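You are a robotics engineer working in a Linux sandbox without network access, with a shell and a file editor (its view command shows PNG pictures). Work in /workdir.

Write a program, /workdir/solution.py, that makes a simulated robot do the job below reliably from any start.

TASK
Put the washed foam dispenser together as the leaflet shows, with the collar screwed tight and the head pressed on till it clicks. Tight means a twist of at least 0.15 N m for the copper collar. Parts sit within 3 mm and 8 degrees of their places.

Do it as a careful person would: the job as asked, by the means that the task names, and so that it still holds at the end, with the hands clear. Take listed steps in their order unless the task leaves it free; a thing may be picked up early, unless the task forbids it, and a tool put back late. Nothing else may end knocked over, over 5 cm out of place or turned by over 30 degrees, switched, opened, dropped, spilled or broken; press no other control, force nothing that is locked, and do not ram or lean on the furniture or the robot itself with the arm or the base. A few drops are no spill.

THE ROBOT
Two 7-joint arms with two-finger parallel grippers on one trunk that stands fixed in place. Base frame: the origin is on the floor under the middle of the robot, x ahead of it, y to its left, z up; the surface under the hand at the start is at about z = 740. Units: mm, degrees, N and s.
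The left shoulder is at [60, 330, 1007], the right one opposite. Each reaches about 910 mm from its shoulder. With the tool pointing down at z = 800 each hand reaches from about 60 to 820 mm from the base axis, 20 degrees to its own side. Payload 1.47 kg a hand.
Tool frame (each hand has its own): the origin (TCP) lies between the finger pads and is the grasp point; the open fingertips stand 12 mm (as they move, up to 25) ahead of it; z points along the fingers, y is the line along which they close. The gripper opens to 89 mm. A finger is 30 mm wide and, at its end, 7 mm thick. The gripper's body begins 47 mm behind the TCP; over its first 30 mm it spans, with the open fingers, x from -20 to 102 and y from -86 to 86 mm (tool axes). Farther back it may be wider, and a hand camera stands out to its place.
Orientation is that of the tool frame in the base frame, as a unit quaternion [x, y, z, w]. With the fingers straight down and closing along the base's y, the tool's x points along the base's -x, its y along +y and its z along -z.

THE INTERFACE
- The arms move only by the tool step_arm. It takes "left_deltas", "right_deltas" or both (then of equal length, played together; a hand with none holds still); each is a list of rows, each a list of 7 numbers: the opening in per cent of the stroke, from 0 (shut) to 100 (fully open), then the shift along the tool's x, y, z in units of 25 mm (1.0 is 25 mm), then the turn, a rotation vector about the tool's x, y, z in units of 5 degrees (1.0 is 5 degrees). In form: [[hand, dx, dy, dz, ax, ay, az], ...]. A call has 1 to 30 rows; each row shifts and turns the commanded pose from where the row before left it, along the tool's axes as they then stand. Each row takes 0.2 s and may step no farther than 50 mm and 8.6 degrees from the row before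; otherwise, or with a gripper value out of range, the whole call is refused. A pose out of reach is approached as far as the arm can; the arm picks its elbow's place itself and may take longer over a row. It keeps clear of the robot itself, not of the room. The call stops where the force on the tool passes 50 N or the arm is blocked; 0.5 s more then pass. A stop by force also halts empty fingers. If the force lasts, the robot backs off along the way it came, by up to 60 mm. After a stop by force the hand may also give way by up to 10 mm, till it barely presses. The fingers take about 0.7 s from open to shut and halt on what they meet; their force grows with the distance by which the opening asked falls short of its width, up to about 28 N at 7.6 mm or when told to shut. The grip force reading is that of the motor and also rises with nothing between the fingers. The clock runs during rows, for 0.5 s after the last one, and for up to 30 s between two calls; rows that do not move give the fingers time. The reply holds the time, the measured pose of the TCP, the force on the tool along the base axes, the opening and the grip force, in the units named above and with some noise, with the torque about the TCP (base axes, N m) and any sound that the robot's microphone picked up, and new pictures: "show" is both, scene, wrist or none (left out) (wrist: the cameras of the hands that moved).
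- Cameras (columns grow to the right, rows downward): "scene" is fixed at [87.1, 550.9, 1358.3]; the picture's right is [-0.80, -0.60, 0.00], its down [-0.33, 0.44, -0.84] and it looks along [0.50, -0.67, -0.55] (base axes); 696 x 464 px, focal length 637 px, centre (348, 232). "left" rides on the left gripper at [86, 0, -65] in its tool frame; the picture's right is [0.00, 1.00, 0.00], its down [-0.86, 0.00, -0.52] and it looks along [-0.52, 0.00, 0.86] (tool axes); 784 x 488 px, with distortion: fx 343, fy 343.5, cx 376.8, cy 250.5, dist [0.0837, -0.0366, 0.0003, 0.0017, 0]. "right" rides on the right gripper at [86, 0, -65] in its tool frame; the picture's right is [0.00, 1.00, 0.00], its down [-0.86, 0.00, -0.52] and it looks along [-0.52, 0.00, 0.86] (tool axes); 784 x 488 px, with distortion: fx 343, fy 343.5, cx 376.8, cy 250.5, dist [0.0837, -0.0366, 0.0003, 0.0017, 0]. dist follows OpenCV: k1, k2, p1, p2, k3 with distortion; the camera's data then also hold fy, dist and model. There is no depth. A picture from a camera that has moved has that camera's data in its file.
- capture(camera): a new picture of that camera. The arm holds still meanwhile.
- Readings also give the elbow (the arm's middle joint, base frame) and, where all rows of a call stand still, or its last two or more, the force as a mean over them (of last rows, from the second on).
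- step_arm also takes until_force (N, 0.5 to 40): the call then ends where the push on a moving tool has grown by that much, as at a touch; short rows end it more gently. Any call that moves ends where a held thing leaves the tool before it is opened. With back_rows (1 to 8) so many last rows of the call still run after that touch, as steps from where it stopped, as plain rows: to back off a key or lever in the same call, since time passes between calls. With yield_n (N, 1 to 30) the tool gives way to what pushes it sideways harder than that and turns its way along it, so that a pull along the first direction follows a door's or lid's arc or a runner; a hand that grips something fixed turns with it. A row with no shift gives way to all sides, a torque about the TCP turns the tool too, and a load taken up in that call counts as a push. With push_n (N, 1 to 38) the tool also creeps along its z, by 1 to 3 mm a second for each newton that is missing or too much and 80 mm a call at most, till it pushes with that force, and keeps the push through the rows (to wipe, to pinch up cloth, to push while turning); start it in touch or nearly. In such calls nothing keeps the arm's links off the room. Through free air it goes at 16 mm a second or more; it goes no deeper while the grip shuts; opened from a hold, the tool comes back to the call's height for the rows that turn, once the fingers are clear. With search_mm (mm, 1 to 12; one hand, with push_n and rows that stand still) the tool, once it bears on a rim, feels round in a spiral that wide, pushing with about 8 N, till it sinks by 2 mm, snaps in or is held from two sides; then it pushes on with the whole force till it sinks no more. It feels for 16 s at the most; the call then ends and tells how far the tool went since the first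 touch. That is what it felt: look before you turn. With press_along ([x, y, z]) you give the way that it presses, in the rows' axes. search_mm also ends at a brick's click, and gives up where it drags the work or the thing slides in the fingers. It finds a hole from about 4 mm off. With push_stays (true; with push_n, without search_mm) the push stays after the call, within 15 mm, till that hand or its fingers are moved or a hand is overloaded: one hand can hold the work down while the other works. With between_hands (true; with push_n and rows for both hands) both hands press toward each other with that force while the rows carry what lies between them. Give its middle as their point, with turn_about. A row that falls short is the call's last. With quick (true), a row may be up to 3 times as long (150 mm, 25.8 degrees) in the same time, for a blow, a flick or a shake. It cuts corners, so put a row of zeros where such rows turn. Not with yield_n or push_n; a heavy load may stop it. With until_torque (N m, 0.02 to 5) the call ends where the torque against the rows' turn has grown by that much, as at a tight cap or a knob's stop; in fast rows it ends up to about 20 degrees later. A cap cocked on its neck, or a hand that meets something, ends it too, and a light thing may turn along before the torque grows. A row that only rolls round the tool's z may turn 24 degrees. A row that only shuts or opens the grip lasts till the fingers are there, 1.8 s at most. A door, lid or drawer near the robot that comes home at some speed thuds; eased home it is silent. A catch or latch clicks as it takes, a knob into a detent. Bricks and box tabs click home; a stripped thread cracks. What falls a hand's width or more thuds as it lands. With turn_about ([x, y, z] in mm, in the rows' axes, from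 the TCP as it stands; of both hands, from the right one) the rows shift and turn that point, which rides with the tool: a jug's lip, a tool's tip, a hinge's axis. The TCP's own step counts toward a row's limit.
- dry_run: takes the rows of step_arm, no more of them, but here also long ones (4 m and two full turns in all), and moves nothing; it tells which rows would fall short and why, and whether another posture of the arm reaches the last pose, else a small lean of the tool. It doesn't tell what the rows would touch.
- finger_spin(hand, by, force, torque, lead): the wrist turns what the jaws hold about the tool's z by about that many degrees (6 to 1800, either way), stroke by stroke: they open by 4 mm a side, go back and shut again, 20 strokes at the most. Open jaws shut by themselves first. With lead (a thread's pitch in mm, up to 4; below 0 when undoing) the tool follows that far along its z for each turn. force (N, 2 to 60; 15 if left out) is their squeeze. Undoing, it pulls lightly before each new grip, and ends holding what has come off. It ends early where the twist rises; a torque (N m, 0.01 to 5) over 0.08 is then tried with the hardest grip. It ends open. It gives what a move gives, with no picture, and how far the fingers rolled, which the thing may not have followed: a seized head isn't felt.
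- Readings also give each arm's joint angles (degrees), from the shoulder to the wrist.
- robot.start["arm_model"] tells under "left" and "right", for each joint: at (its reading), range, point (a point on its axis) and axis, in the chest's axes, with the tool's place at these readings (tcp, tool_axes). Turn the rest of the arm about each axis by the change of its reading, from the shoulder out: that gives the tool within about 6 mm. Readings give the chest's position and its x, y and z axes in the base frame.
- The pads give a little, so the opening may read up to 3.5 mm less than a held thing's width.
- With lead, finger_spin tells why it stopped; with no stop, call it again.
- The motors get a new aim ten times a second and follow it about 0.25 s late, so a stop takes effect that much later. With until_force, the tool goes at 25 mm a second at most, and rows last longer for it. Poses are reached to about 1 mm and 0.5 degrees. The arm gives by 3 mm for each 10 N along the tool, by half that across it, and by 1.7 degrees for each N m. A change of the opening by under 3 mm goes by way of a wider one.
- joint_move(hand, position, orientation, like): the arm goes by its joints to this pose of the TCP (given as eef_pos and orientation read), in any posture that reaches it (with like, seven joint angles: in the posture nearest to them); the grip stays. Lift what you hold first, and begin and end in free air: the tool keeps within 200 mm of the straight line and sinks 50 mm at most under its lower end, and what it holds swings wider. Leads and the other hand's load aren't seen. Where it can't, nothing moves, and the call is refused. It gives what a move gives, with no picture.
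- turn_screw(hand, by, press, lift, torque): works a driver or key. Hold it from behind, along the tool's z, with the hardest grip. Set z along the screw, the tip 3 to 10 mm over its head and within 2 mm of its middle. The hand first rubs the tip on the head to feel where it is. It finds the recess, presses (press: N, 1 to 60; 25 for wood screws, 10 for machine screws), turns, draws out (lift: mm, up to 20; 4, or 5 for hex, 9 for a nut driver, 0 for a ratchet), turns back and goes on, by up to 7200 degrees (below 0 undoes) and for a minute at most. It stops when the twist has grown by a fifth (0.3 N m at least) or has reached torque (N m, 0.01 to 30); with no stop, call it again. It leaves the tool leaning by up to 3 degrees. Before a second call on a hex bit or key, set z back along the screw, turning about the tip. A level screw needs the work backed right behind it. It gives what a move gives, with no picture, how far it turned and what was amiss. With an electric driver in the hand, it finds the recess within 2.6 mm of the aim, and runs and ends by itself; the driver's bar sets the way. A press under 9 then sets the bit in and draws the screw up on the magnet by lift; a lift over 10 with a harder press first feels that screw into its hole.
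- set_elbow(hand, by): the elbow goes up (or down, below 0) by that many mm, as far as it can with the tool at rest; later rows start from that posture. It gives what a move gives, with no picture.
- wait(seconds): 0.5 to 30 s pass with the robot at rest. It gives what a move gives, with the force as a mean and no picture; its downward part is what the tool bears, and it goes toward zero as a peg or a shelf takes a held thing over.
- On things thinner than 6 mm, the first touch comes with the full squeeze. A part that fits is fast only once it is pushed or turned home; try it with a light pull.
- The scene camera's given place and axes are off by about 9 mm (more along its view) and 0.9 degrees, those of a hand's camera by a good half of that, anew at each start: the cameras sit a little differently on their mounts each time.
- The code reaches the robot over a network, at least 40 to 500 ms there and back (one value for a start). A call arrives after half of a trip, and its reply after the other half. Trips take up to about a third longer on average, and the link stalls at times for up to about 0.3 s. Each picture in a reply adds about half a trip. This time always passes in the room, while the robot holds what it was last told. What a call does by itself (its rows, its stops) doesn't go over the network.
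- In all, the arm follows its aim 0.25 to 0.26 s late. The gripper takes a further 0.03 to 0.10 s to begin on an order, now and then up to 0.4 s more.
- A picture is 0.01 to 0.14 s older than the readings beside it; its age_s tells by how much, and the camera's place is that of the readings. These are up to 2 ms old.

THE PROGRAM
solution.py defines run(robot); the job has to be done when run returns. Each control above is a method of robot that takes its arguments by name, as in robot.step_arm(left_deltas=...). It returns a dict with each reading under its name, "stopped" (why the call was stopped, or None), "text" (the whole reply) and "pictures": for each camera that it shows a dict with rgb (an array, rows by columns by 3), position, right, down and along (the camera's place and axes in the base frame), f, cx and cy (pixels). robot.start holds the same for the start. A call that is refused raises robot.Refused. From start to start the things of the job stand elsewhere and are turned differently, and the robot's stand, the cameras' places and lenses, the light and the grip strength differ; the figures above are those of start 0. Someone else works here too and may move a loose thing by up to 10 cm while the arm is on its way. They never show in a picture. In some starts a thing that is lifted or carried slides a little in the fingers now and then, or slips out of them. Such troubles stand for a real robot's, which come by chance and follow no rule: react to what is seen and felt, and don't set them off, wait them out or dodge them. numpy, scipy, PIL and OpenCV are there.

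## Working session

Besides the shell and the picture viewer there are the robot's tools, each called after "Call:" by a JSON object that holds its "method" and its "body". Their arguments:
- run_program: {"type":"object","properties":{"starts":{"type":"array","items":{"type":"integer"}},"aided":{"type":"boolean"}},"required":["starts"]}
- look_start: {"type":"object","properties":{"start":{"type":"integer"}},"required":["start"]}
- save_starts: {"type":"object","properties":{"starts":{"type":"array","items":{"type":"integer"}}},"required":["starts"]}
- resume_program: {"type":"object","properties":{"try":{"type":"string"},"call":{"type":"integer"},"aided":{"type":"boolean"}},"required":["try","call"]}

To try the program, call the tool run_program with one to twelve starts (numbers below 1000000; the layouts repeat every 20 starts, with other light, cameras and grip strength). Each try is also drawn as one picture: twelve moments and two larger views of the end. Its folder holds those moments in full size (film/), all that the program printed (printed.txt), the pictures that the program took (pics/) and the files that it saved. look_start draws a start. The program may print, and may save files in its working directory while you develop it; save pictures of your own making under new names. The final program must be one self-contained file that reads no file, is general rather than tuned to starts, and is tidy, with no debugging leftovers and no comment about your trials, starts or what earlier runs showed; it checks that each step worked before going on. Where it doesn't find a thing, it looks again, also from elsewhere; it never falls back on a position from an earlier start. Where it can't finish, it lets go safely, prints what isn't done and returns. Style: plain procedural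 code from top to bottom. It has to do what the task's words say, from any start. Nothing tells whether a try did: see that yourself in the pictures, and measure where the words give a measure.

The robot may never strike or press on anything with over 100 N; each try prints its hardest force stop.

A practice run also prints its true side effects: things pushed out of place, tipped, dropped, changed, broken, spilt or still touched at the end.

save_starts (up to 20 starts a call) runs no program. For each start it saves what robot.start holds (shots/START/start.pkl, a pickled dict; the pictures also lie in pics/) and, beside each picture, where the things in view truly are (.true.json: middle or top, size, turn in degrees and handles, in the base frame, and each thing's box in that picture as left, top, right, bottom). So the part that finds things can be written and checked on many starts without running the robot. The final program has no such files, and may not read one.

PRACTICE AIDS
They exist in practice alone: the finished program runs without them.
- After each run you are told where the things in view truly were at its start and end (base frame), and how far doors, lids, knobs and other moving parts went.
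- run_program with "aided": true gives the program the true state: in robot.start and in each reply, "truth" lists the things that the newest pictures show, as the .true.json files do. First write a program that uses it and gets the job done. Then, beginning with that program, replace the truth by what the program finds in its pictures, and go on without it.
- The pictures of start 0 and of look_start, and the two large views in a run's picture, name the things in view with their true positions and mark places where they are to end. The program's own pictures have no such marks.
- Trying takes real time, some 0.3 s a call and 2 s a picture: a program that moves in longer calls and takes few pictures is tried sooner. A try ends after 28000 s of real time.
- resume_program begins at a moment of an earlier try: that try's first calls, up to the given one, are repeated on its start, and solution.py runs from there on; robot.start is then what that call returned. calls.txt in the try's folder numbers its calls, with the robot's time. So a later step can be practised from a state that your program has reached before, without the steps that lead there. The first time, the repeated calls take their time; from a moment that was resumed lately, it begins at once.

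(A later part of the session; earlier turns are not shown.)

```bash
cd /workdir && wc -l src/*.py && cat dev/build.sh
```

```text
   85 src/a_head.py
  111 src/b_data.py
  138 src/c_camera.py
  170 src/d_fit.py
  140 src/e_find.py
  216 src/f_arm.py
  139 src/g_move.py
  437 src/h_job.py
  193 src/i_run.py
 1629 total
#!/bin/sh
# build.sh [final]
cd /workdir; cat src/*.py > solution.py; [ "$1" = final ] || cat dev/debug.py >> solution.py
python3 -c "exec(open('/workdir/solution.py').read())" && wc -l solution.py
```

```bash
cd /workdir && cat src/h_job.py
```

```text
# ------------------------------------------------------------------ knowing where things are

SURE = 0.29  # the least sureness of a match that is acted on


def tilt_of(pose):
    return between(pose[:3, 2], Z)


def settled(name, pose):
    """The pose stood plumb, or laid flat on the ground, where it differs from that by no more than a fit's noise."""
    centre, axis = apply(pose, middle(name)), pose[:3, 2]
    if tilt_of(pose) < 4.5:
        return about(centre, swing(axis, Z)) @ pose
    if name in ALIKE_AT_BOTH_ENDS and abs(tilt_of(pose) - 90) < 8 and abs(hovering(name, pose)) < 3:
        flat = about(centre, swing(axis, axis * (1, 1, 0))) @ pose
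        return shift(-Z * hovering(name, flat)) @ flat
    return pose


def locate(names, views):
    """Notes where these things lie in the pictures; returns those that don't show."""
    missing = []
    for name in [name for name in RESTS if name in names]:
        pose, sure = find(name, views, WHERE.get(name))
        if sure > SURE:
            WHERE[name] = settled(name, pose)
        else:
            missing.append(name)
    return missing


def search(robot, names):
    """Looks for missing things from one set of places after another."""
    for aside in (130, -70, 60):
        names = names and locate(names, survey(robot, aside))
    if names:
        raise RuntimeError("can't find the " + " and the ".join(names))


def find_bottle(robot, done, views):
    """Finds the bottle anew, and with it the parts that are in it."""
    if not follow_bottle(views, done):
        before, inside = WHERE["bottle"], {name: WHERE.pop(name) for name in done}
        try:
            search(robot, locate(["bottle"], views))
        finally:
            WHERE["bottle"][2, 3] = ground(WHERE["bottle"][:3, 3])
            WHERE.update({name: shift((WHERE["bottle"] - before)[:3, 3]) @ pose for name, pose in inside.items()})


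def level_cameras():
    """Slides the cameras along the tools till the things that stand are as high as table and mat put them."""
    feet = [WHERE[name][:3, 3] for name in ("bottle", *SEATS) if tilt_of(WHERE[name]) < 1]
    error = np.median([foot[2] - ground(foot) for foot in feet])
    for hand in HANDS:
        MOUNT[hand] = shift(error * np.array([0, -0.52, 0.86])) @ MOUNT[hand]
    for name in SEATS:
        WHERE[name] = shift(-Z * error) @ WHERE[name]
    WHERE["bottle"][2, 3] = ground(WHERE["bottle"][:3, 3])


def first_look(robot):
    views = list(LAST_VIEW.values()) + survey(robot)
    find_leaflet(calibrate(views), views)
    search(robot, locate(list(RESTS), views))
    level_cameras()
    flipped = apply(inverse(WHERE["mat"]), WHERE["rod"][:3, 3])[1] < 0
    WHERE["stands"] = WHERE["mat"] @ turn(Z * 180 * flipped)


def slid(name, views, slack=3):
    """A resting thing's pose, fitted along the table only, and how sure that is."""
    pose, edges = fit(name, WHERE[name], views, (slack, slack, 0, 0, 0, 0), np.eye(4))
    return pose, edges.mean() * colour_match(name, pose, views)


def still_there(name, views):
    """A thing's pose in these pictures, or None if it isn't where it was."""
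    pose, sure = slid(name, views)
    return pose if sure > 0.25 and length((pose - WHERE[name])[:3, 3]) < 5 else None


# ------------------------------------------------------------------ choosing a grasp

AWKWARD = 25  # the cost from which a part is rather put down and gripped anew
SEATED = 3  # how near its seat a part has to be
HOVER = 22  # how high a part is brought in over the bottle
BARREL_DIPPED = 62  # the height of the barrel's foot when only its slim end is in the neck


def seat(name, height=None):
    """The pose of a part on the bottle's axis: where it belongs, or with its foot at a height over the bottle's."""
    return shift(WHERE["bottle"][:3, 3] + Z * (SEATS[name][0] if height is None else height))


def level(pose):
    """How high a pose is over the bottle's foot."""
    return pose[2, 3] - WHERE["bottle"][2, 3]


def grasps(name):
    """Ways to hold a part: a cost, the tool's pose in the part's frame and the width gripped."""
    for (reach, width, end), lean in itertools.product(GRIPS[name], (0, 20, -20, 35, -35, 45, -45, 55, -55, 90, -90)):
        way, tip = np.sign(lean), fingertip(width)
        if abs(lean) == 90:
            exits = [(-15 * way, tip - depth, short(depth, 6, 3)) for depth in (9, 6, 3.5, 2)]
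        else:
            exits = [(x * way, tip, (x / 8) ** 2) for x in ((0, -6, 5, 8, 10.5) if lean else (0,))]
        for x, z, cost in exits:
            yield cost + (lean / 45) ** 2, shift(Z * reach) @ turn(X * end) @ turn(Y * lean) @ shift([-x, 0, -z]), width


def pick_options(name, grasp, width):
    """The turns of a grasp about the part's axis that come from above and in which only the pads meet the part."""
    uphill = bearing(WHERE[name][2, :2])
    for spin in range(0, 360, 15):
        turned = turn(Z * (uphill + spin)) @ grasp
        pose = WHERE[name] @ turned
        if pose[2, 2] < -0.5 and abs(pose[2, 1]) < 0.25:
            if name != "head" or hand_gaps(shift(Z * 2000) @ turned, width, balls(skin(name) + Z * 2000))[0] > -0.5:
                yield 3 * (1 + pose[2, 2]) + (pose[2, 1] / 0.2) ** 2 + (name == "head") * (turned[0, 1] / 0.6) ** 2, pose


def times_tried(pose):
    return sum(length((pose - old)[:3, 3]) < 30 and abs(pose - old)[:3, :3].max() < 0.45 for old in TRIED)


def release_height(name, grasp, width, obstacles):
    """How far over its seat a part has to be let go for the fingers to stay clear, or None."""
    for height in range(SEATS[name][2] + 1):
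        ends, rest = hand_gaps(shift(Z * height) @ seat(name) @ grasp, width, obstacles)
        if ends > 1.2 and rest > 4:
            return height
    return None


def free_spots(name):
    """Clear places on the table that both hands reach, the best first."""
    spots = grid(range(300, 561, 20), range(-160, 241, 20), [TABLE])
    room = cdist(spots[:, :2], things(name, "mat")[:, :2]).min(1)
    edge = (abs(apply(inverse(WHERE["mat"]), spots)[:, :2]) - (80, 130)).max(1)
    spots[:, 2] = 5 * (edge < 0)
    nearest = min(WHERE["mat"][0, 3] - 60, WHERE["bottle"][0, 3])
    cost = short(room, 75, 15) + short(abs(edge), 40, 8) + short(spots[:, 0], nearest, 5) + length(spots - (400, 60, 0)) / 100
    return spots[np.argsort(cost)]


def plan_end(name, hand, grasp, width, spot, obstacles):
    """The best (cost, tool pose, joints) for letting go: over the seat, or at a spot of the table if one is given."""
    if spot is None:
        height = release_height(name, grasp, width, obstacles)
        ends = [] if height is None else [(height / 25, seat(name, SEATS[name][0] + height + 5))]
        rise = max(45, SEATS[name][1] + HOVER - SEATS[name][0] - (height or 0))
    else:
        rests = [resting(name, tilt, -bearing(grasp[:3, 2]), 0) for tilt in {tilt for tilt, _ in RESTS[name] if tilt < 100}]
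        ends = [(tilt_of(rest) / 15 + (rest[2, 3] - TABLE) / 10, shift(spot) @ rest) for rest in rests]
        rise = 45
    options = [(cost, about(apply(end, middle(name)), turn(Z * spin)) @ end @ grasp)
               for cost, end in ends if (end @ grasp)[2, 2] < 0.2 for spin in range(0, 360, 15)]
    return easiest(hand, options, width + 8, obstacles, Z * rise)


def plan(name, spot=None):
    """The best way to take a part to its seat, or to a spot of the table if one is given."""
    best = {"cost": np.inf}
    obstacles = {hand: np.r_[things(name), arm_parked(OTHER[hand])] for hand in HANDS}
    for (cost, grasp, width), hand in itertools.product(sorted(grasps(name), key=lambda option: option[0]), HANDS):
        if cost >= best["cost"]:
            break
        options = [(effort + 2 * times_tried(pose), pose) for effort, pose in pick_options(name, grasp, width)]
        for gape in (width + 18, width + 7):
            effort, pick, joints = easiest(hand, options, gape, obstacles[hand], Z * 60)
            if effort < np.inf:
                break
            cost += 1
        if cost + effort < best["cost"]:
            grasp = inverse(WHERE[name]) @ pick
            cost += effort + plan_end(name, hand, grasp, width, spot, obstacles[hand])[0]
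            if cost < best["cost"]:
                best = {"cost": cost, "hand": hand, "grasp": grasp, "width": width, "gape": gape, "joints": joints}
    return best


# ------------------------------------------------------------------ carrying a part to its seat


def holding(hand, width):
    """Whether the fingers stand as wide as the part; a part that has left them is forgotten."""
    if abs(opening(hand) - width) > 3.6:
        HELD.pop(hand, None)
    return hand in HELD


def held_pose(hand):
    return AIM[hand] @ HELD[hand][1]


def pick_up(robot, name, way, confirmed):
    """Grips and lifts a part; tells whether the hand has it. A place that isn't confirmed must show the part."""
    hand = way["hand"]
    park(robot, OTHER[hand])
    travel(robot, hand, shift(Z * 55) @ WHERE[name] @ way["grasp"], way["joints"])
    pose = still_there(name, [look(robot, hand)])
    if pose is not None:
        WHERE[name] = (WHERE[name] + pose) / 2
    elif not confirmed:
        return False
    in_bottle = length((WHERE[name] - WHERE["bottle"])[:2, 3]) < 25
    rise = max(60, in_bottle * (SEATS[name][1] + HOVER - level(WHERE[name])))
    set_jaws(robot, hand, way["gape"])
    if not glide(robot, hand, WHERE[name] @ way["grasp"], until_force=3):
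        lift(robot, hand, 0.7)
    if reached(hand, WHERE[name] @ way["grasp"]):
        set_jaws(robot, hand, 0)
        HELD[hand] = (name, inverse(way["grasp"]))
    if holding(hand, way["width"]):
        del WHERE[name]
    else:
        set_jaws(robot, hand, way["gape"])
    lift(robot, hand, rise, stride=12)
    return holding(hand, way["width"])


def let_go(robot, hand):
    """Opens the fingers a little and draws the hand up."""
    name, width = HELD[hand][0], opening(hand)
    WHERE[name] = held_pose(hand)
    del HELD[hand]
    set_jaws(robot, hand, width + 10)
    lift(robot, hand, 45, stride=12)
    set_jaws(robot, hand, max(58, width + 10))


def put_down(robot, hand, width):
    """Sets the held part on a clear spot of the table."""
    name, within = HELD[hand]
    park(robot, OTHER[hand])
    for spot in free_spots(name)[:40]:
        _, goal, joints = plan_end(name, hand, inverse(within), width, spot, np.r_[things(), arm_now(OTHER[hand])])
        if goal is not None:
            travel(robot, hand, shift(Z * 45) @ goal, joints)
            if holding(hand, width):
                glide(robot, hand, shift(-Z * 2) @ goal, stride=2, until_force=2)
                let_go(robot, hand)
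            return
    raise RuntimeError(f"there is no place to put the {name} down")


def follow_bottle(views, done):
    """Notes where the bottle stands now, with the parts in it; tells whether that is about where it was."""
    pose = WHERE["bottle"]
    for slack in (6, 4, 2):
        pose, edges = sighted("bottle", pose, views, slack, standing=True)
    step = (pose - WHERE["bottle"])[:3, 3]
    if edges.mean() * colour_match("bottle", pose, views) < SURE - 0.05 * (length(step[:2]) < 3):
        return False
    WHERE.update({name: shift(step * (1, 1, 0)) @ WHERE[name] for name in ("bottle", *done)})
    return True


def measure_held(hand, views):
    """Measures the held part against what it goes into or over; it has slid or tipped only where that fits much better."""
    name = HELD[hand][0]
    pose, edges = sighted(name, held_pose(hand), views, 2)
    for slack, lean in ((6, 0), (4, 6)):
        moved, better = sighted(name, pose, views, slack, lean)
        if better.mean() > edges.mean() + 0.08:
            pose, edges = moved, better
    errors = []
    for host in HOSTS[name]:
        mouth, _ = sighted(host, WHERE[host], views, 1.5, floor=WHERE["bottle"][2, 3] + (90 if host == "bottle" else 120))
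        errors.append((mouth - WHERE[host])[:3, 3])
    HELD[hand] = (name, inverse(AIM[hand]) @ shift(-np.mean(errors, axis=0)) @ pose)


def plumb(hand, foot):
    """The tool's pose that holds the part upright with its foot at this place."""
    part = held_pose(hand)
    return shift(foot) @ swing(part[:3, 2], Z) @ shift(-part[:3, 3]) @ AIM[hand]


def carry(robot, hand, width, done):
    """Takes the held part over the bottle and the other camera beside it; returns their pictures, or None."""
    name, within = HELD[hand]
    for _ in range(3):
        park(robot, OTHER[hand])
        cost, end, joints = plan_end(name, hand, inverse(within), width, None, np.r_[things(), arm_now(OTHER[hand])])
        if cost > AWKWARD:
            return None
        travel(robot, hand, shift(Z * (SEATS[name][1] + HOVER - level(end @ within))) @ end, joints)
        if not holding(hand, width):
            return None
        axis = apply(seat(name, SEATS[name][1]), grid([0], [0], (3, 12, 22, 30)))
        views = [look(robot, hand)]
        way_down = [arm_at(hand, pose, 58, posture(hand, pose, joints)[0])
                    for pose in np.linspace(shift(Z * 25) @ AIM[hand], shift(-Z * 10) @ end, 5)]
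        views.append(look_at(robot, OTHER[hand], axis, name, views, 35, 230 if name == "barrel" else 190, way_down))
        if follow_bottle(views, done):
            return views if holding(hand, width) else None
        park(robot, OTHER[hand])
        find_bottle(robot, done, survey(robot))
    return None


def lower(robot, hand, width):
    """Lowers the held part into its seat, feeling round for the opening where it bears on a rim."""
    name, within = HELD[hand]
    height = release_height(name, inverse(within), width, things())
    depth = SEATS[name][0] + (SEATS[name][2] if height is None else height)
    for spiral in (0, 2, 3, 4):
        if spiral:
            play(robot, hand, [row(hand)] * 5, AIM[hand], push_n=3, search_mm=spiral, press_along=(-AIM[hand][2, :3]).tolist())
            AIM[hand] = tool(hand)
        if holding(hand, width) and level(held_pose(hand)) > depth + 1.5:
            lift(robot, hand, depth - level(held_pose(hand)), stride=2, until_force=6)
        if not holding(hand, width) or level(held_pose(hand)) < SEATS[name][0] + SEATS[name][2] + 2.5:
            return hand in HELD
    return False


def insert(robot, hand, width, done, views):
    """Lines the held part up under both cameras, twice over, and lowers it; tells whether it went in."""
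    name = HELD[hand][0]
    close = BARREL_DIPPED if name == "barrel" else SEATS[name][1] + 8
    for attempt in range(6):
        measure_held(hand, views)
        glide(robot, hand, plumb(hand, seat(name, close)[:3, 3]), stride=10, until_force=3)
        if attempt % 2:
            if lower(robot, hand, width):
                return True
            lift(robot, hand, close - level(held_pose(hand)) if hand in HELD else 0, stride=8)
        views = [look(robot, side) for side in HANDS]
        if not holding(hand, width) or not follow_bottle(views, done):
            break
    lift(robot, hand, SEATS[name][1] + HOVER - level(held_pose(hand)) if hand in HELD else 70, stride=12)
    return False


def side_views(robot, name):
    """A picture by each hand of the place where a part goes."""
    views, axis = [], apply(seat(name, SEATS[name][1]), grid([0], [0], (3, 20)))
    for hand in HANDS:
        views.append(look_at(robot, hand, axis, name, views, 30, 220))
    return views


def coil_seen(robot):
    """Looks down into the barrel for the spring's warm tone around the blue rod."""
    hand = min(HANDS, key=lambda side: length(shoulder(side) - WHERE["barrel"][:3, 3]))
    park(robot, OTHER[hand])
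    view = look_at(robot, hand, apply(WHERE["barrel"], ring(5, 125, 12)), "spring", elevation=74, distance=170)
    barrel, _ = fit("barrel", WHERE["barrel"], [view], (1, 1, 0, 0, 0, 0))
    facing = shift(barrel[:3, 3]) @ turn(Z * bearing((camera(view) - barrel)[:3, 3]))
    coil = apply(facing, grid([5.5], (-2.5, 0, 2.5), range(92, 101, 2)))
    warmth = sample(tones(view), project(view, coil))[:, 1:3].sum(1).mean()
    return warmth > 0.2


def on_bottle(robot, name, done, views):
    """Looks for a part on the bottle and notes its pose; returns how far it is over its seat, or None."""
    heading = turn(Z * bearing(WHERE.setdefault(name, seat(name))[:3, 0]))
    followed = follow_bottle(views, done)
    del WHERE[name]
    if not followed:
        return None
    matches, lean = [], 3 * (name == "head")
    for height in range({"spring": 15, "collar": -10, "head": -10}.get(name, 0), 56, 5):
        pose, edges = sighted(name, shift(Z * height) @ seat(name) @ heading, views, 1.5, lean, WHERE["bottle"][2, 3] + 100)
        matches.append((pose, edges * colour_match(name, pose, views)))
    pose, edges = max(matches, key=lambda match: np.sum(match[1] - SURE))
    if edges.mean() > SURE + 0.12 * (name in ("rod", "spring")):
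        height = level(pose) - SEATS[name][0]
    elif name == "spring" and coil_seen(robot):
        height = 0
    else:
        return None
    WHERE[name] = seat(name) @ heading if abs(height) < SEATED else pose
    return height


def inspect(robot, name, done, views):
    """A part's height over its seat, or None if it is on the table.

    Where these pictures don't show it on the bottle, the bottle and all loose parts are found anew.
    """
    height = on_bottle(robot, name, done, views) if views else None
    if height is None:
        views = survey(robot)
        find_bottle(robot, done, views)
        if name in locate([part for part in SEATS if part not in done], views):
            height = on_bottle(robot, name, done, side_views(robot, name))
            search(robot, [name] * (height is None))
    return height


def choose_way(name):
    """The plan that takes a part to its seat, or else to a spot where it can be gripped better."""
    ends = [WHERE[name]]
    if name in ALIKE_AT_BOTH_ENDS and tilt_of(WHERE[name]) > 45:
        ends.append(WHERE[name] @ about(middle(name), turn(X * 180)))
        ends.sort(key=lambda pose: length((pose - WHERE["mat"])[:3, 3]))
    for spot, end in itertools.product((None, free_spots(name)[0]), ends):
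        WHERE[name] = end
        way = plan(name, spot)
        if way["cost"] < (AWKWARD if spot is None else np.inf):
            return dict(way, direct=spot is None)
    return None


def transfer(robot, name, way, confirmed, done):
    """Takes a part to its seat once; returns the pictures after letting go there, if it got so far."""
    hand, width = way["hand"], way["width"]
    TRIED.append(WHERE[name] @ way["grasp"])
    with contextlib.suppress(RuntimeError):
        if pick_up(robot, name, way, confirmed) and way["direct"]:
            views = carry(robot, hand, width, done)
            if views and insert(robot, hand, width, done, views):
                let_go(robot, hand)
                return [look(robot, side) for side in HANDS]
    if holding(hand, width):
        put_down(robot, hand, width)
    return None


def bring(robot, name, done):
    """Gets a part into its seat, starting over wherever it is moved, dropped or caught."""
    confirmed = False
    for _ in range(8):
        way, place = choose_way(name), apply(WHERE[name], middle(name))
        height = inspect(robot, name, done, way and transfer(robot, name, way, confirmed, done))
        if height is not None and height < SEATED:
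            return
        confirmed = length(apply(WHERE[name], middle(name)) - place) < 3
    raise RuntimeError(f"the {name} can't be gripped or won't go in")
```

```bash
cd /workdir && cat src/a_head.py src/b_data.py src/i_run.py
```

```text
"""Puts the foam dispenser together: barrel, rod, spring, piston, screen, collar, head.

Lengths are in mm and angles in degrees. A pose is a 4 x 4 matrix in the base frame. A thing's own
frame has its origin in the middle of its foot and its z along its axis, upward once assembled.
"""
import contextlib
import functools
import itertools

import cv2
import numpy as np
from scipy import ndimage
from scipy.optimize import least_squares
from scipy.sparse.csgraph import shortest_path
from scipy.spatial.distance import cdist
from scipy.spatial.transform import Rotation

# ------------------------------------------------------------------ geometry

X, Y, Z = np.eye(3)


def unit(v):
    return v / np.maximum(np.linalg.norm(v, axis=-1, keepdims=True), 1e-9)


def dot(a, b):
    return np.sum(a * b, axis=-1)


def length(v):
    return np.linalg.norm(v, axis=-1)


def wrap(angle):
    return (angle + 180) % 360 - 180


def bearing(v):
    return np.degrees(np.arctan2(v[1], v[0]))


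def between(a, b):
    return np.degrees(np.arccos(np.clip(dot(unit(a), unit(b)), -1, 1)))


def shift(v):
    pose = np.eye(4)
    pose[:3, 3] = v
    return pose


def turn(v):
    """The rotation about v by its length."""
    pose = np.eye(4)
    pose[:3, :3] = cv2.Rodrigues(np.radians(np.asarray(v, float)))[0]
    return pose


def swing(a, b):
    """The smallest rotation that takes direction a to direction b."""
    return turn(unit(np.cross(a, b)) * between(a, b))


def about(point, rotation):
    return shift(point) @ rotation @ shift(-np.asarray(point))


def inverse(pose):
    return np.linalg.inv(pose)


def apply(pose, points):
    return np.asarray(points, float) @ pose[:3, :3].T + pose[:3, 3]


def ring(radius, height, count=48):
    angle = np.linspace(0, 2 * np.pi, count, endpoint=False)
    return np.stack([radius * np.cos(angle), radius * np.sin(angle), np.full(count, float(height))], 1)


def grid(*values):
    return np.stack(np.meshgrid(*values, indexing="ij"), -1).reshape(-1, len(values)).astype(float)


# ------------------------------------------------------------------ the things and the robot


def lathe(*outline):
    """The corners of a convex turned piece, from (radius, height) pairs."""
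    return np.concatenate([ring(radius, height) for radius, height in outline])


def tube(radius, low, high):
    return lathe((radius, low), (radius, high))


# Each thing is a list of convex pieces.
PIECES = {
    "leaflet": [grid((-1, 1), (-210, 210), (0, 300))],
    "mat": [grid((-80, 80), (-130, 130), (0, 5))],
    "stands": [grid((-44, -26), (96, 114), (5, 15)), grid((-39, -31), (54, 62), (5, 20)), grid((-43, -27), (4, 20), (5, 13)),
               grid((37, 53), (56, 62), (5, 26)), grid((26, 64), (-38, -12), (5, 8))],
    "bottle": [lathe((28.5, 0), (30, 3), (30, 94), (27.8, 99), (24.3, 103), (19, 106)),
               lathe((19.7, 106), (19.8, 123), (18.6, 125))],
    "barrel": [tube(3.2, 0, 52), lathe((3.2, 52), (9, 55.3), (9, 81)), lathe((9, 81), (15.8, 86), (15.8, 110)),
               tube(19.5, 110, 118)],
    "rod": [tube(5.8, 0, 10), lathe((3.8, 10), (3.8, 63), (3, 64.8), (1, 66))],
    "piston": [tube(13, 0, 10), tube(8, 10, 47)],
    "screen": [tube(5.3, 0, 22)],
    "collar": [lathe((23.4, 0), (23.4, 22), (22.9, 23.5), (21.6, 25)), tube(10.6, 25, 33)],
    "head": [tube(10.9, 0, 22.3), lathe((15, 22.3), (15, 32.7), (13.6, 34)), grid((12, 37.3), (-4.8, 4.8), (25, 32))],
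    "spring": [tube(6.1, 0, 36)],
}
# Circles that show on end faces: radius, height and the way that the face looks.
RIMS = {
    "leaflet": [], "mat": [], "rod": [], "spring": [],
    "bottle": [(17.3, 124.7, 1)],
    "barrel": [(19.5, 118, 1), (13.7, 118, 1), (19.5, 110, -1)],
    "piston": [(8, 47, 1), (6, 47, 1), (13, 10, 1), (13, 0, -1)],
    "screen": [(4.3, 22, 1)],
    "collar": [(10.6, 33, 1), (8.5, 33, 1), (22.7, 24, 1), (21, 0, -1), (23.4, 0.5, -1)],
    "head": [],
}

# The ways a thing can come to rest: the tilt of its axis and its turn about that axis.
RESTS = {
    "mat": [(0, 0)], "bottle": [(0, 0)], "barrel": [(87, 0)], "rod": [(0, 0), (92, 0)],
    "piston": [(0, 0), (98, 0), (180, 0)], "screen": [(0, 0), (90, 0)],
    "collar": [(0, 0), (90, 0), (145, 0), (180, 0)], "head": [(0, 0), (79, 75), (79, -75), (180, 0)],
    "spring": [(0, 0), (90, 0)],
}
# Where a part can be gripped: the height that the pads reach to, its width there, and whether the
# fingers come from its top (180) or from its foot (0).
GRIPS = {
    "barrel": [(107, 38.4, 180)], "rod": [(53, 8, 180)], "spring": [(23, 12.4, 180)],
    "piston": [(29, 16, 180), (14, 26, 0)], "screen": [(13.5, 10.5, 180)],
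    "collar": [(9, 47.3, 180), (17, 47.3, 0)], "head": [(20, 30.5, 180), (-10, 21.8, 180), (16, 21.8, 0)],
}
# Heights over the bottle's foot: of a part's foot once it is seated, and of what it has to pass over
# on its way there. The third figure is how far it may be left to slide home by itself.
SEATS = {
    "barrel": (15, 125, 18), "rod": (72, 133, 25), "spring": (82, 138, 40), "piston": (118, 138, 2),
    "screen": (150.5, 165, 7), "collar": (120, 173, 1), "head": (159.5, 173, 1),
}
# What each part is lined up with.
HOSTS = {
    "barrel": ["bottle"], "rod": ["barrel"], "spring": ["barrel"], "piston": ["barrel"], "screen": ["piston"],
    "collar": ["barrel", "bottle"], "head": ["piston"],
}
ALIKE_AT_BOTH_ENDS = ("spring", "screen")
TABLE = 740

HANDS = ("left", "right")
SIDE = {"left": 1, "right": -1}
OTHER = {"left": "right", "right": "left"}
WIDE = 88.7

READ = {}  # the newest readings
HEARD = []  # the sounds heard so far
AIM = {}  # each hand's commanded pose
JAWS = {}  # each hand's commanded opening
HELD = {}  # what a hand holds, and that thing's pose in the tool frame
MOUNT = {}  # how each camera sits, against its given place
LAST_VIEW = {}  # each camera's newest picture
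TRIED = []  # the tool poses in which parts were to be picked up
WHERE = {}  # the poses of the things that are not in a hand


def tool(hand):
    pose = shift(READ[hand + "_eef_pos"])
    pose[:3, :3] = Rotation.from_quat(READ[hand + "_orientation"]).as_matrix()
    return pose


def opening(hand):
    return READ[hand + "_gripper_width"]


def fingertip(width):
    """How far the fingertips stand ahead of the TCP; they swing on 55 mm links."""
    return np.sqrt(55 ** 2 - (width / 2 - 9) ** 2) - 30


def hand_boxes(width):
    """The hand as boxes (low corner, high corner) in the tool frame; the first two are the fingertips."""
    gap, tip = width / 2, fingertip(width)
    finger = [[(-15, gap, tip - 19), (15, gap + 6.5, tip)], [(-15, gap, tip - 58), (15, gap + 12, tip - 19)],
              [(-19, gap + 3, tip - 70), (19, gap + 28, tip - 36)], [(-20, gap + 3, -85), (20, 66 + gap * 0.45, tip - 58)]]
    pairs = [np.sort(np.array(box) * (1, side, 1), axis=0) for box in finger for side in (1, -1)]
    body = [[(-20, -33, -77), (36, 33, -47)], [(-35, -62, -150), (38, 62, -70)],
            [(-56, -19, -122), (-35, 19, -77)], [(-48, -45, -250), (48, 45, -145)],
            [(62, -24, -77), (103, 24, -47)], [(62, -24, -118), (128, 24, -77)], [(30, -12, -175), (100, 12, -90)]]
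    return np.array(pairs + body, float)


# ------------------------------------------------------------------ screwing and pressing

PITCH = 3
COLLAR_HOME = 111  # the height of the collar's foot over the bottle's, screwed down
HEAD_HOME = 155  # the same for the head, clicked on
COLLAR_GAPE = 56
STROKE = 96  # the turn that keeps the fingers well clear of the hand that holds the bottle


def collar_grip(yaw, height=0):
    reach, width, _ = GRIPS["collar"][0]
    return pointing(seat("collar", COLLAR_HOME + reach + fingertip(width) + height)[:3, 3], yaw)


def hold_approach(side):
    """From where, against its place on the bottle, the holding hand comes in."""
    return apply(turn(Z * side), [50, 0, 25])


def plan_screwing(sides):
    """Which hand turns the collar, and from which of these sides the other one holds the bottle."""
    best, centre = {"cost": np.inf}, WHERE["bottle"][:3, 3]
    room, around = things(), things("bottle", *list(SEATS)[:-1])
    for hand, side in itertools.product(HANDS, sides):
        grips = [collar_grip(side + 180 + part * STROKE) for part in (0, 0.5, -0.5)]
        joints, cost = posture(hand, grips[0])
        cost += short(-abs(joints[6]) - STROKE / 2, -150, 4) + posture(hand, shift(Z * 75) @ grips[0], joints)[1] / 3
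        cost += cost < best["cost"] and max(crowding(hand, grip, COLLAR_GAPE, joints, around) for grip in grips)
        if cost < best["cost"]:
            holds = [(66 - pitch, pointing(seat("collar", height)[:3, 3], side, -pitch) @ shift(-Z * 13))
                     for pitch, height in ((63, 80), (66, 86))]
            swept = [arm_at(hand, grip, COLLAR_GAPE, joints) for grip in grips]
            effort, hold, hold_joints = easiest(OTHER[hand], holds, WIDE, np.vstack([room, *swept]), hold_approach(side))
            if cost + effort < best["cost"]:
                best = {"cost": cost + effort, "hand": hand, "side": side, "joints": joints, "hold": hold, "hold_joints": hold_joints}
    if best["cost"] == np.inf:
        raise RuntimeError("there is no room to hold the bottle and turn the collar")
    return best


def twist(robot, hand, angle, stride, torque):
    """Turns the tool clockwise along the thread; tells whether the twist rose by that torque on the way."""
    count = int(np.ceil(abs(angle) / stride))
    step = shift(Z * PITCH * angle / count / 360) @ turn(Z * angle / count)
    play(robot, hand, [row(hand, step)] * count, AIM[hand] @ np.linalg.matrix_power(step, count), until_torque=torque)
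    return "torque" in (READ["stopped"] or "")


def release_bottle(robot, way):
    holder = OTHER[way["hand"]]
    set_jaws(robot, holder, WIDE)
    park(robot, way["hand"])
    glide(robot, holder, shift(hold_approach(way["side"])) @ way["hold"], stride=12)
    park(robot, holder)


def hold_bottle(robot, done):
    """Grips the bottle from the side so that it can't turn along; returns the plan for both hands."""
    sides = range(0, 360, 12)
    for _ in range(6):
        way = plan_screwing(sides)
        sides = [side for side in sides if side != way["side"]]
        holder = OTHER[way["hand"]]
        park(robot, way["hand"])
        if not try_travel(robot, holder, shift(hold_approach(way["side"])) @ way["hold"], way["hold_joints"]):
            continue
        set_jaws(robot, holder, WIDE)
        if still_there("bottle", [look(robot, holder)]) is not None and glide(robot, holder, way["hold"], until_force=4):
            set_jaws(robot, holder, 66)
            set_jaws(robot, holder, 0)
            set_jaws(robot, way["hand"], COLLAR_GAPE)
            if abs(opening(holder) - 59) < 3.5 and try_travel(robot, way["hand"], collar_grip(way["side"] + 180, 75), way["joints"]):
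                return way
        release_bottle(robot, way)
        find_bottle(robot, done, survey(robot))
    raise RuntimeError("can't get hold of the bottle")


def stroke(robot, way, angle):
    """Turns the collar once, with a light grip; tells whether it met resistance."""
    hand = way["hand"]
    glide(robot, hand, collar_grip(way["side"] + 180 + angle / 2), until_force=6)
    set_jaws(robot, hand, GRIPS["collar"][0][1] - 2.5)
    resisted = twist(robot, hand, angle, 8, 0.1)
    set_jaws(robot, hand, COLLAR_GAPE)
    return resisted


def tighten(robot, way):
    """Turns the collar slowly with a firm grip; tells whether it twice stood a twist well over 0.15 N m."""
    hand = way["hand"]
    for torque in (0.24, 0.19):
        glide(robot, hand, collar_grip(way["side"] + 180 + STROKE / 4), until_force=6)
        set_jaws(robot, hand, 0)
        tight = all(twist(robot, hand, 24, 0.8, torque) for _ in range(2))
        set_jaws(robot, hand, COLLAR_GAPE)
        if tight:
            return True
    return False


def screw_collar(robot, done):
    """Screws the collar down tight. One that jams on the way is undone and run on anew."""
    jammed = False
    for _ in range(3):
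        way = hold_bottle(robot, done + ["collar"])
        hand, tight = way["hand"], False
        if lift(robot, hand, -75, until_force=4):
            for _ in range(6 * jammed):
                stroke(robot, way, -STROKE)
            tight = any(stroke(robot, way, STROKE) and tighten(robot, way) for _ in range(18))
        glide(robot, hand, collar_grip(way["side"] + 180, 75), stride=12)
        release_bottle(robot, way)
        height = inspect(robot, "collar", done, side_views(robot, "collar"))
        if height is None:
            bring(robot, "collar", done)
        elif tight and level(WHERE["collar"]) < COLLAR_HOME + SEATED:
            WHERE["collar"] = seat("collar", COLLAR_HOME)
            return
        jammed = tight and height is not None
    raise RuntimeError("the collar won't screw down tight")


def press_head(robot, confirmed):
    """Presses on the head with shut fingers, harder each time; tells whether it has clicked home."""
    home, ways = seat("head", HEAD_HOME + fingertip(0))[:3, 3] + 2 * middle("head"), []
    for hand in HANDS:
        options = [(0, pointing(home + Z * 13, yaw)) for yaw in range(0, 360, 15)]
        ways.append((*easiest(hand, options, 0, things(), Z * 50), hand))
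    _, pose, joints, hand = min(ways, key=lambda way: way[0])
    if pose is None:
        raise RuntimeError("there is no room to press the head")
    park(robot, OTHER[hand])
    travel(robot, hand, shift(Z * 40) @ pose, joints)
    if not confirmed and still_there("head", [look(robot, hand)]) is None:
        return False
    set_jaws(robot, hand, 0)
    for force in (12, 18, 26):
        glide(robot, hand, pose, stride=8)
        glide(robot, hand, shift(-Z * 25) @ pose, stride=1.5, until_force=force)
        down = abs(tool(hand)[2, 3] - home[2]) < 2.5
        if down and any("snap" in sound for sound in HEARD) or not READ["stopped"]:
            break
    glide(robot, hand, shift(Z * 40) @ pose, stride=5)
    return down


def click_head(robot, done):
    """Presses the head home. One that doesn't click is looked for and, if need be, set on anew."""
    for attempt in range(4):
        if press_head(robot, attempt > 0):
            return
        height = inspect(robot, "head", done, side_views(robot, "head"))
        if height is None or height > SEATED:
            bring(robot, "head", done)
    raise RuntimeError("the head won't click on")


def stand_clear(robot):
    """Puts down what is still held, opens the hands and takes them away."""
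    for hand in list(HELD):
        with contextlib.suppress(RuntimeError, robot.Refused):
            put_down(robot, hand, opening(hand))
    for hand in sorted(HANDS, key=lambda side: -tool(side)[2, 3]):
        with contextlib.suppress(RuntimeError, robot.Refused):
            if hand not in HELD:
                set_jaws(robot, hand, WIDE)
                park(robot, hand)


def run(robot):
    for memory in (READ, HEARD, HELD, TRIED, WHERE):
        memory.clear()
    READ.update(robot.start)
    for hand in HANDS:
        AIM[hand], JAWS[hand], MOUNT[hand] = tool(hand), WIDE, np.eye(4)
        LAST_VIEW[hand] = make_view(hand, robot.start["pictures"][hand])
    done = []
    try:
        first_look(robot)
        for name in SEATS:
            bring(robot, name, done)
            if name == "collar":
                screw_collar(robot, done)
            if name == "head":
                click_head(robot, done)
            done.append(name)
        print("Done: all parts are in, the collar is tight and the head has clicked.")
    except (RuntimeError, robot.Refused) as trouble:
        print(f"Not done: {', '.join(name for name in SEATS if name not in done)} ({trouble}).")
    stand_clear(robot)
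```

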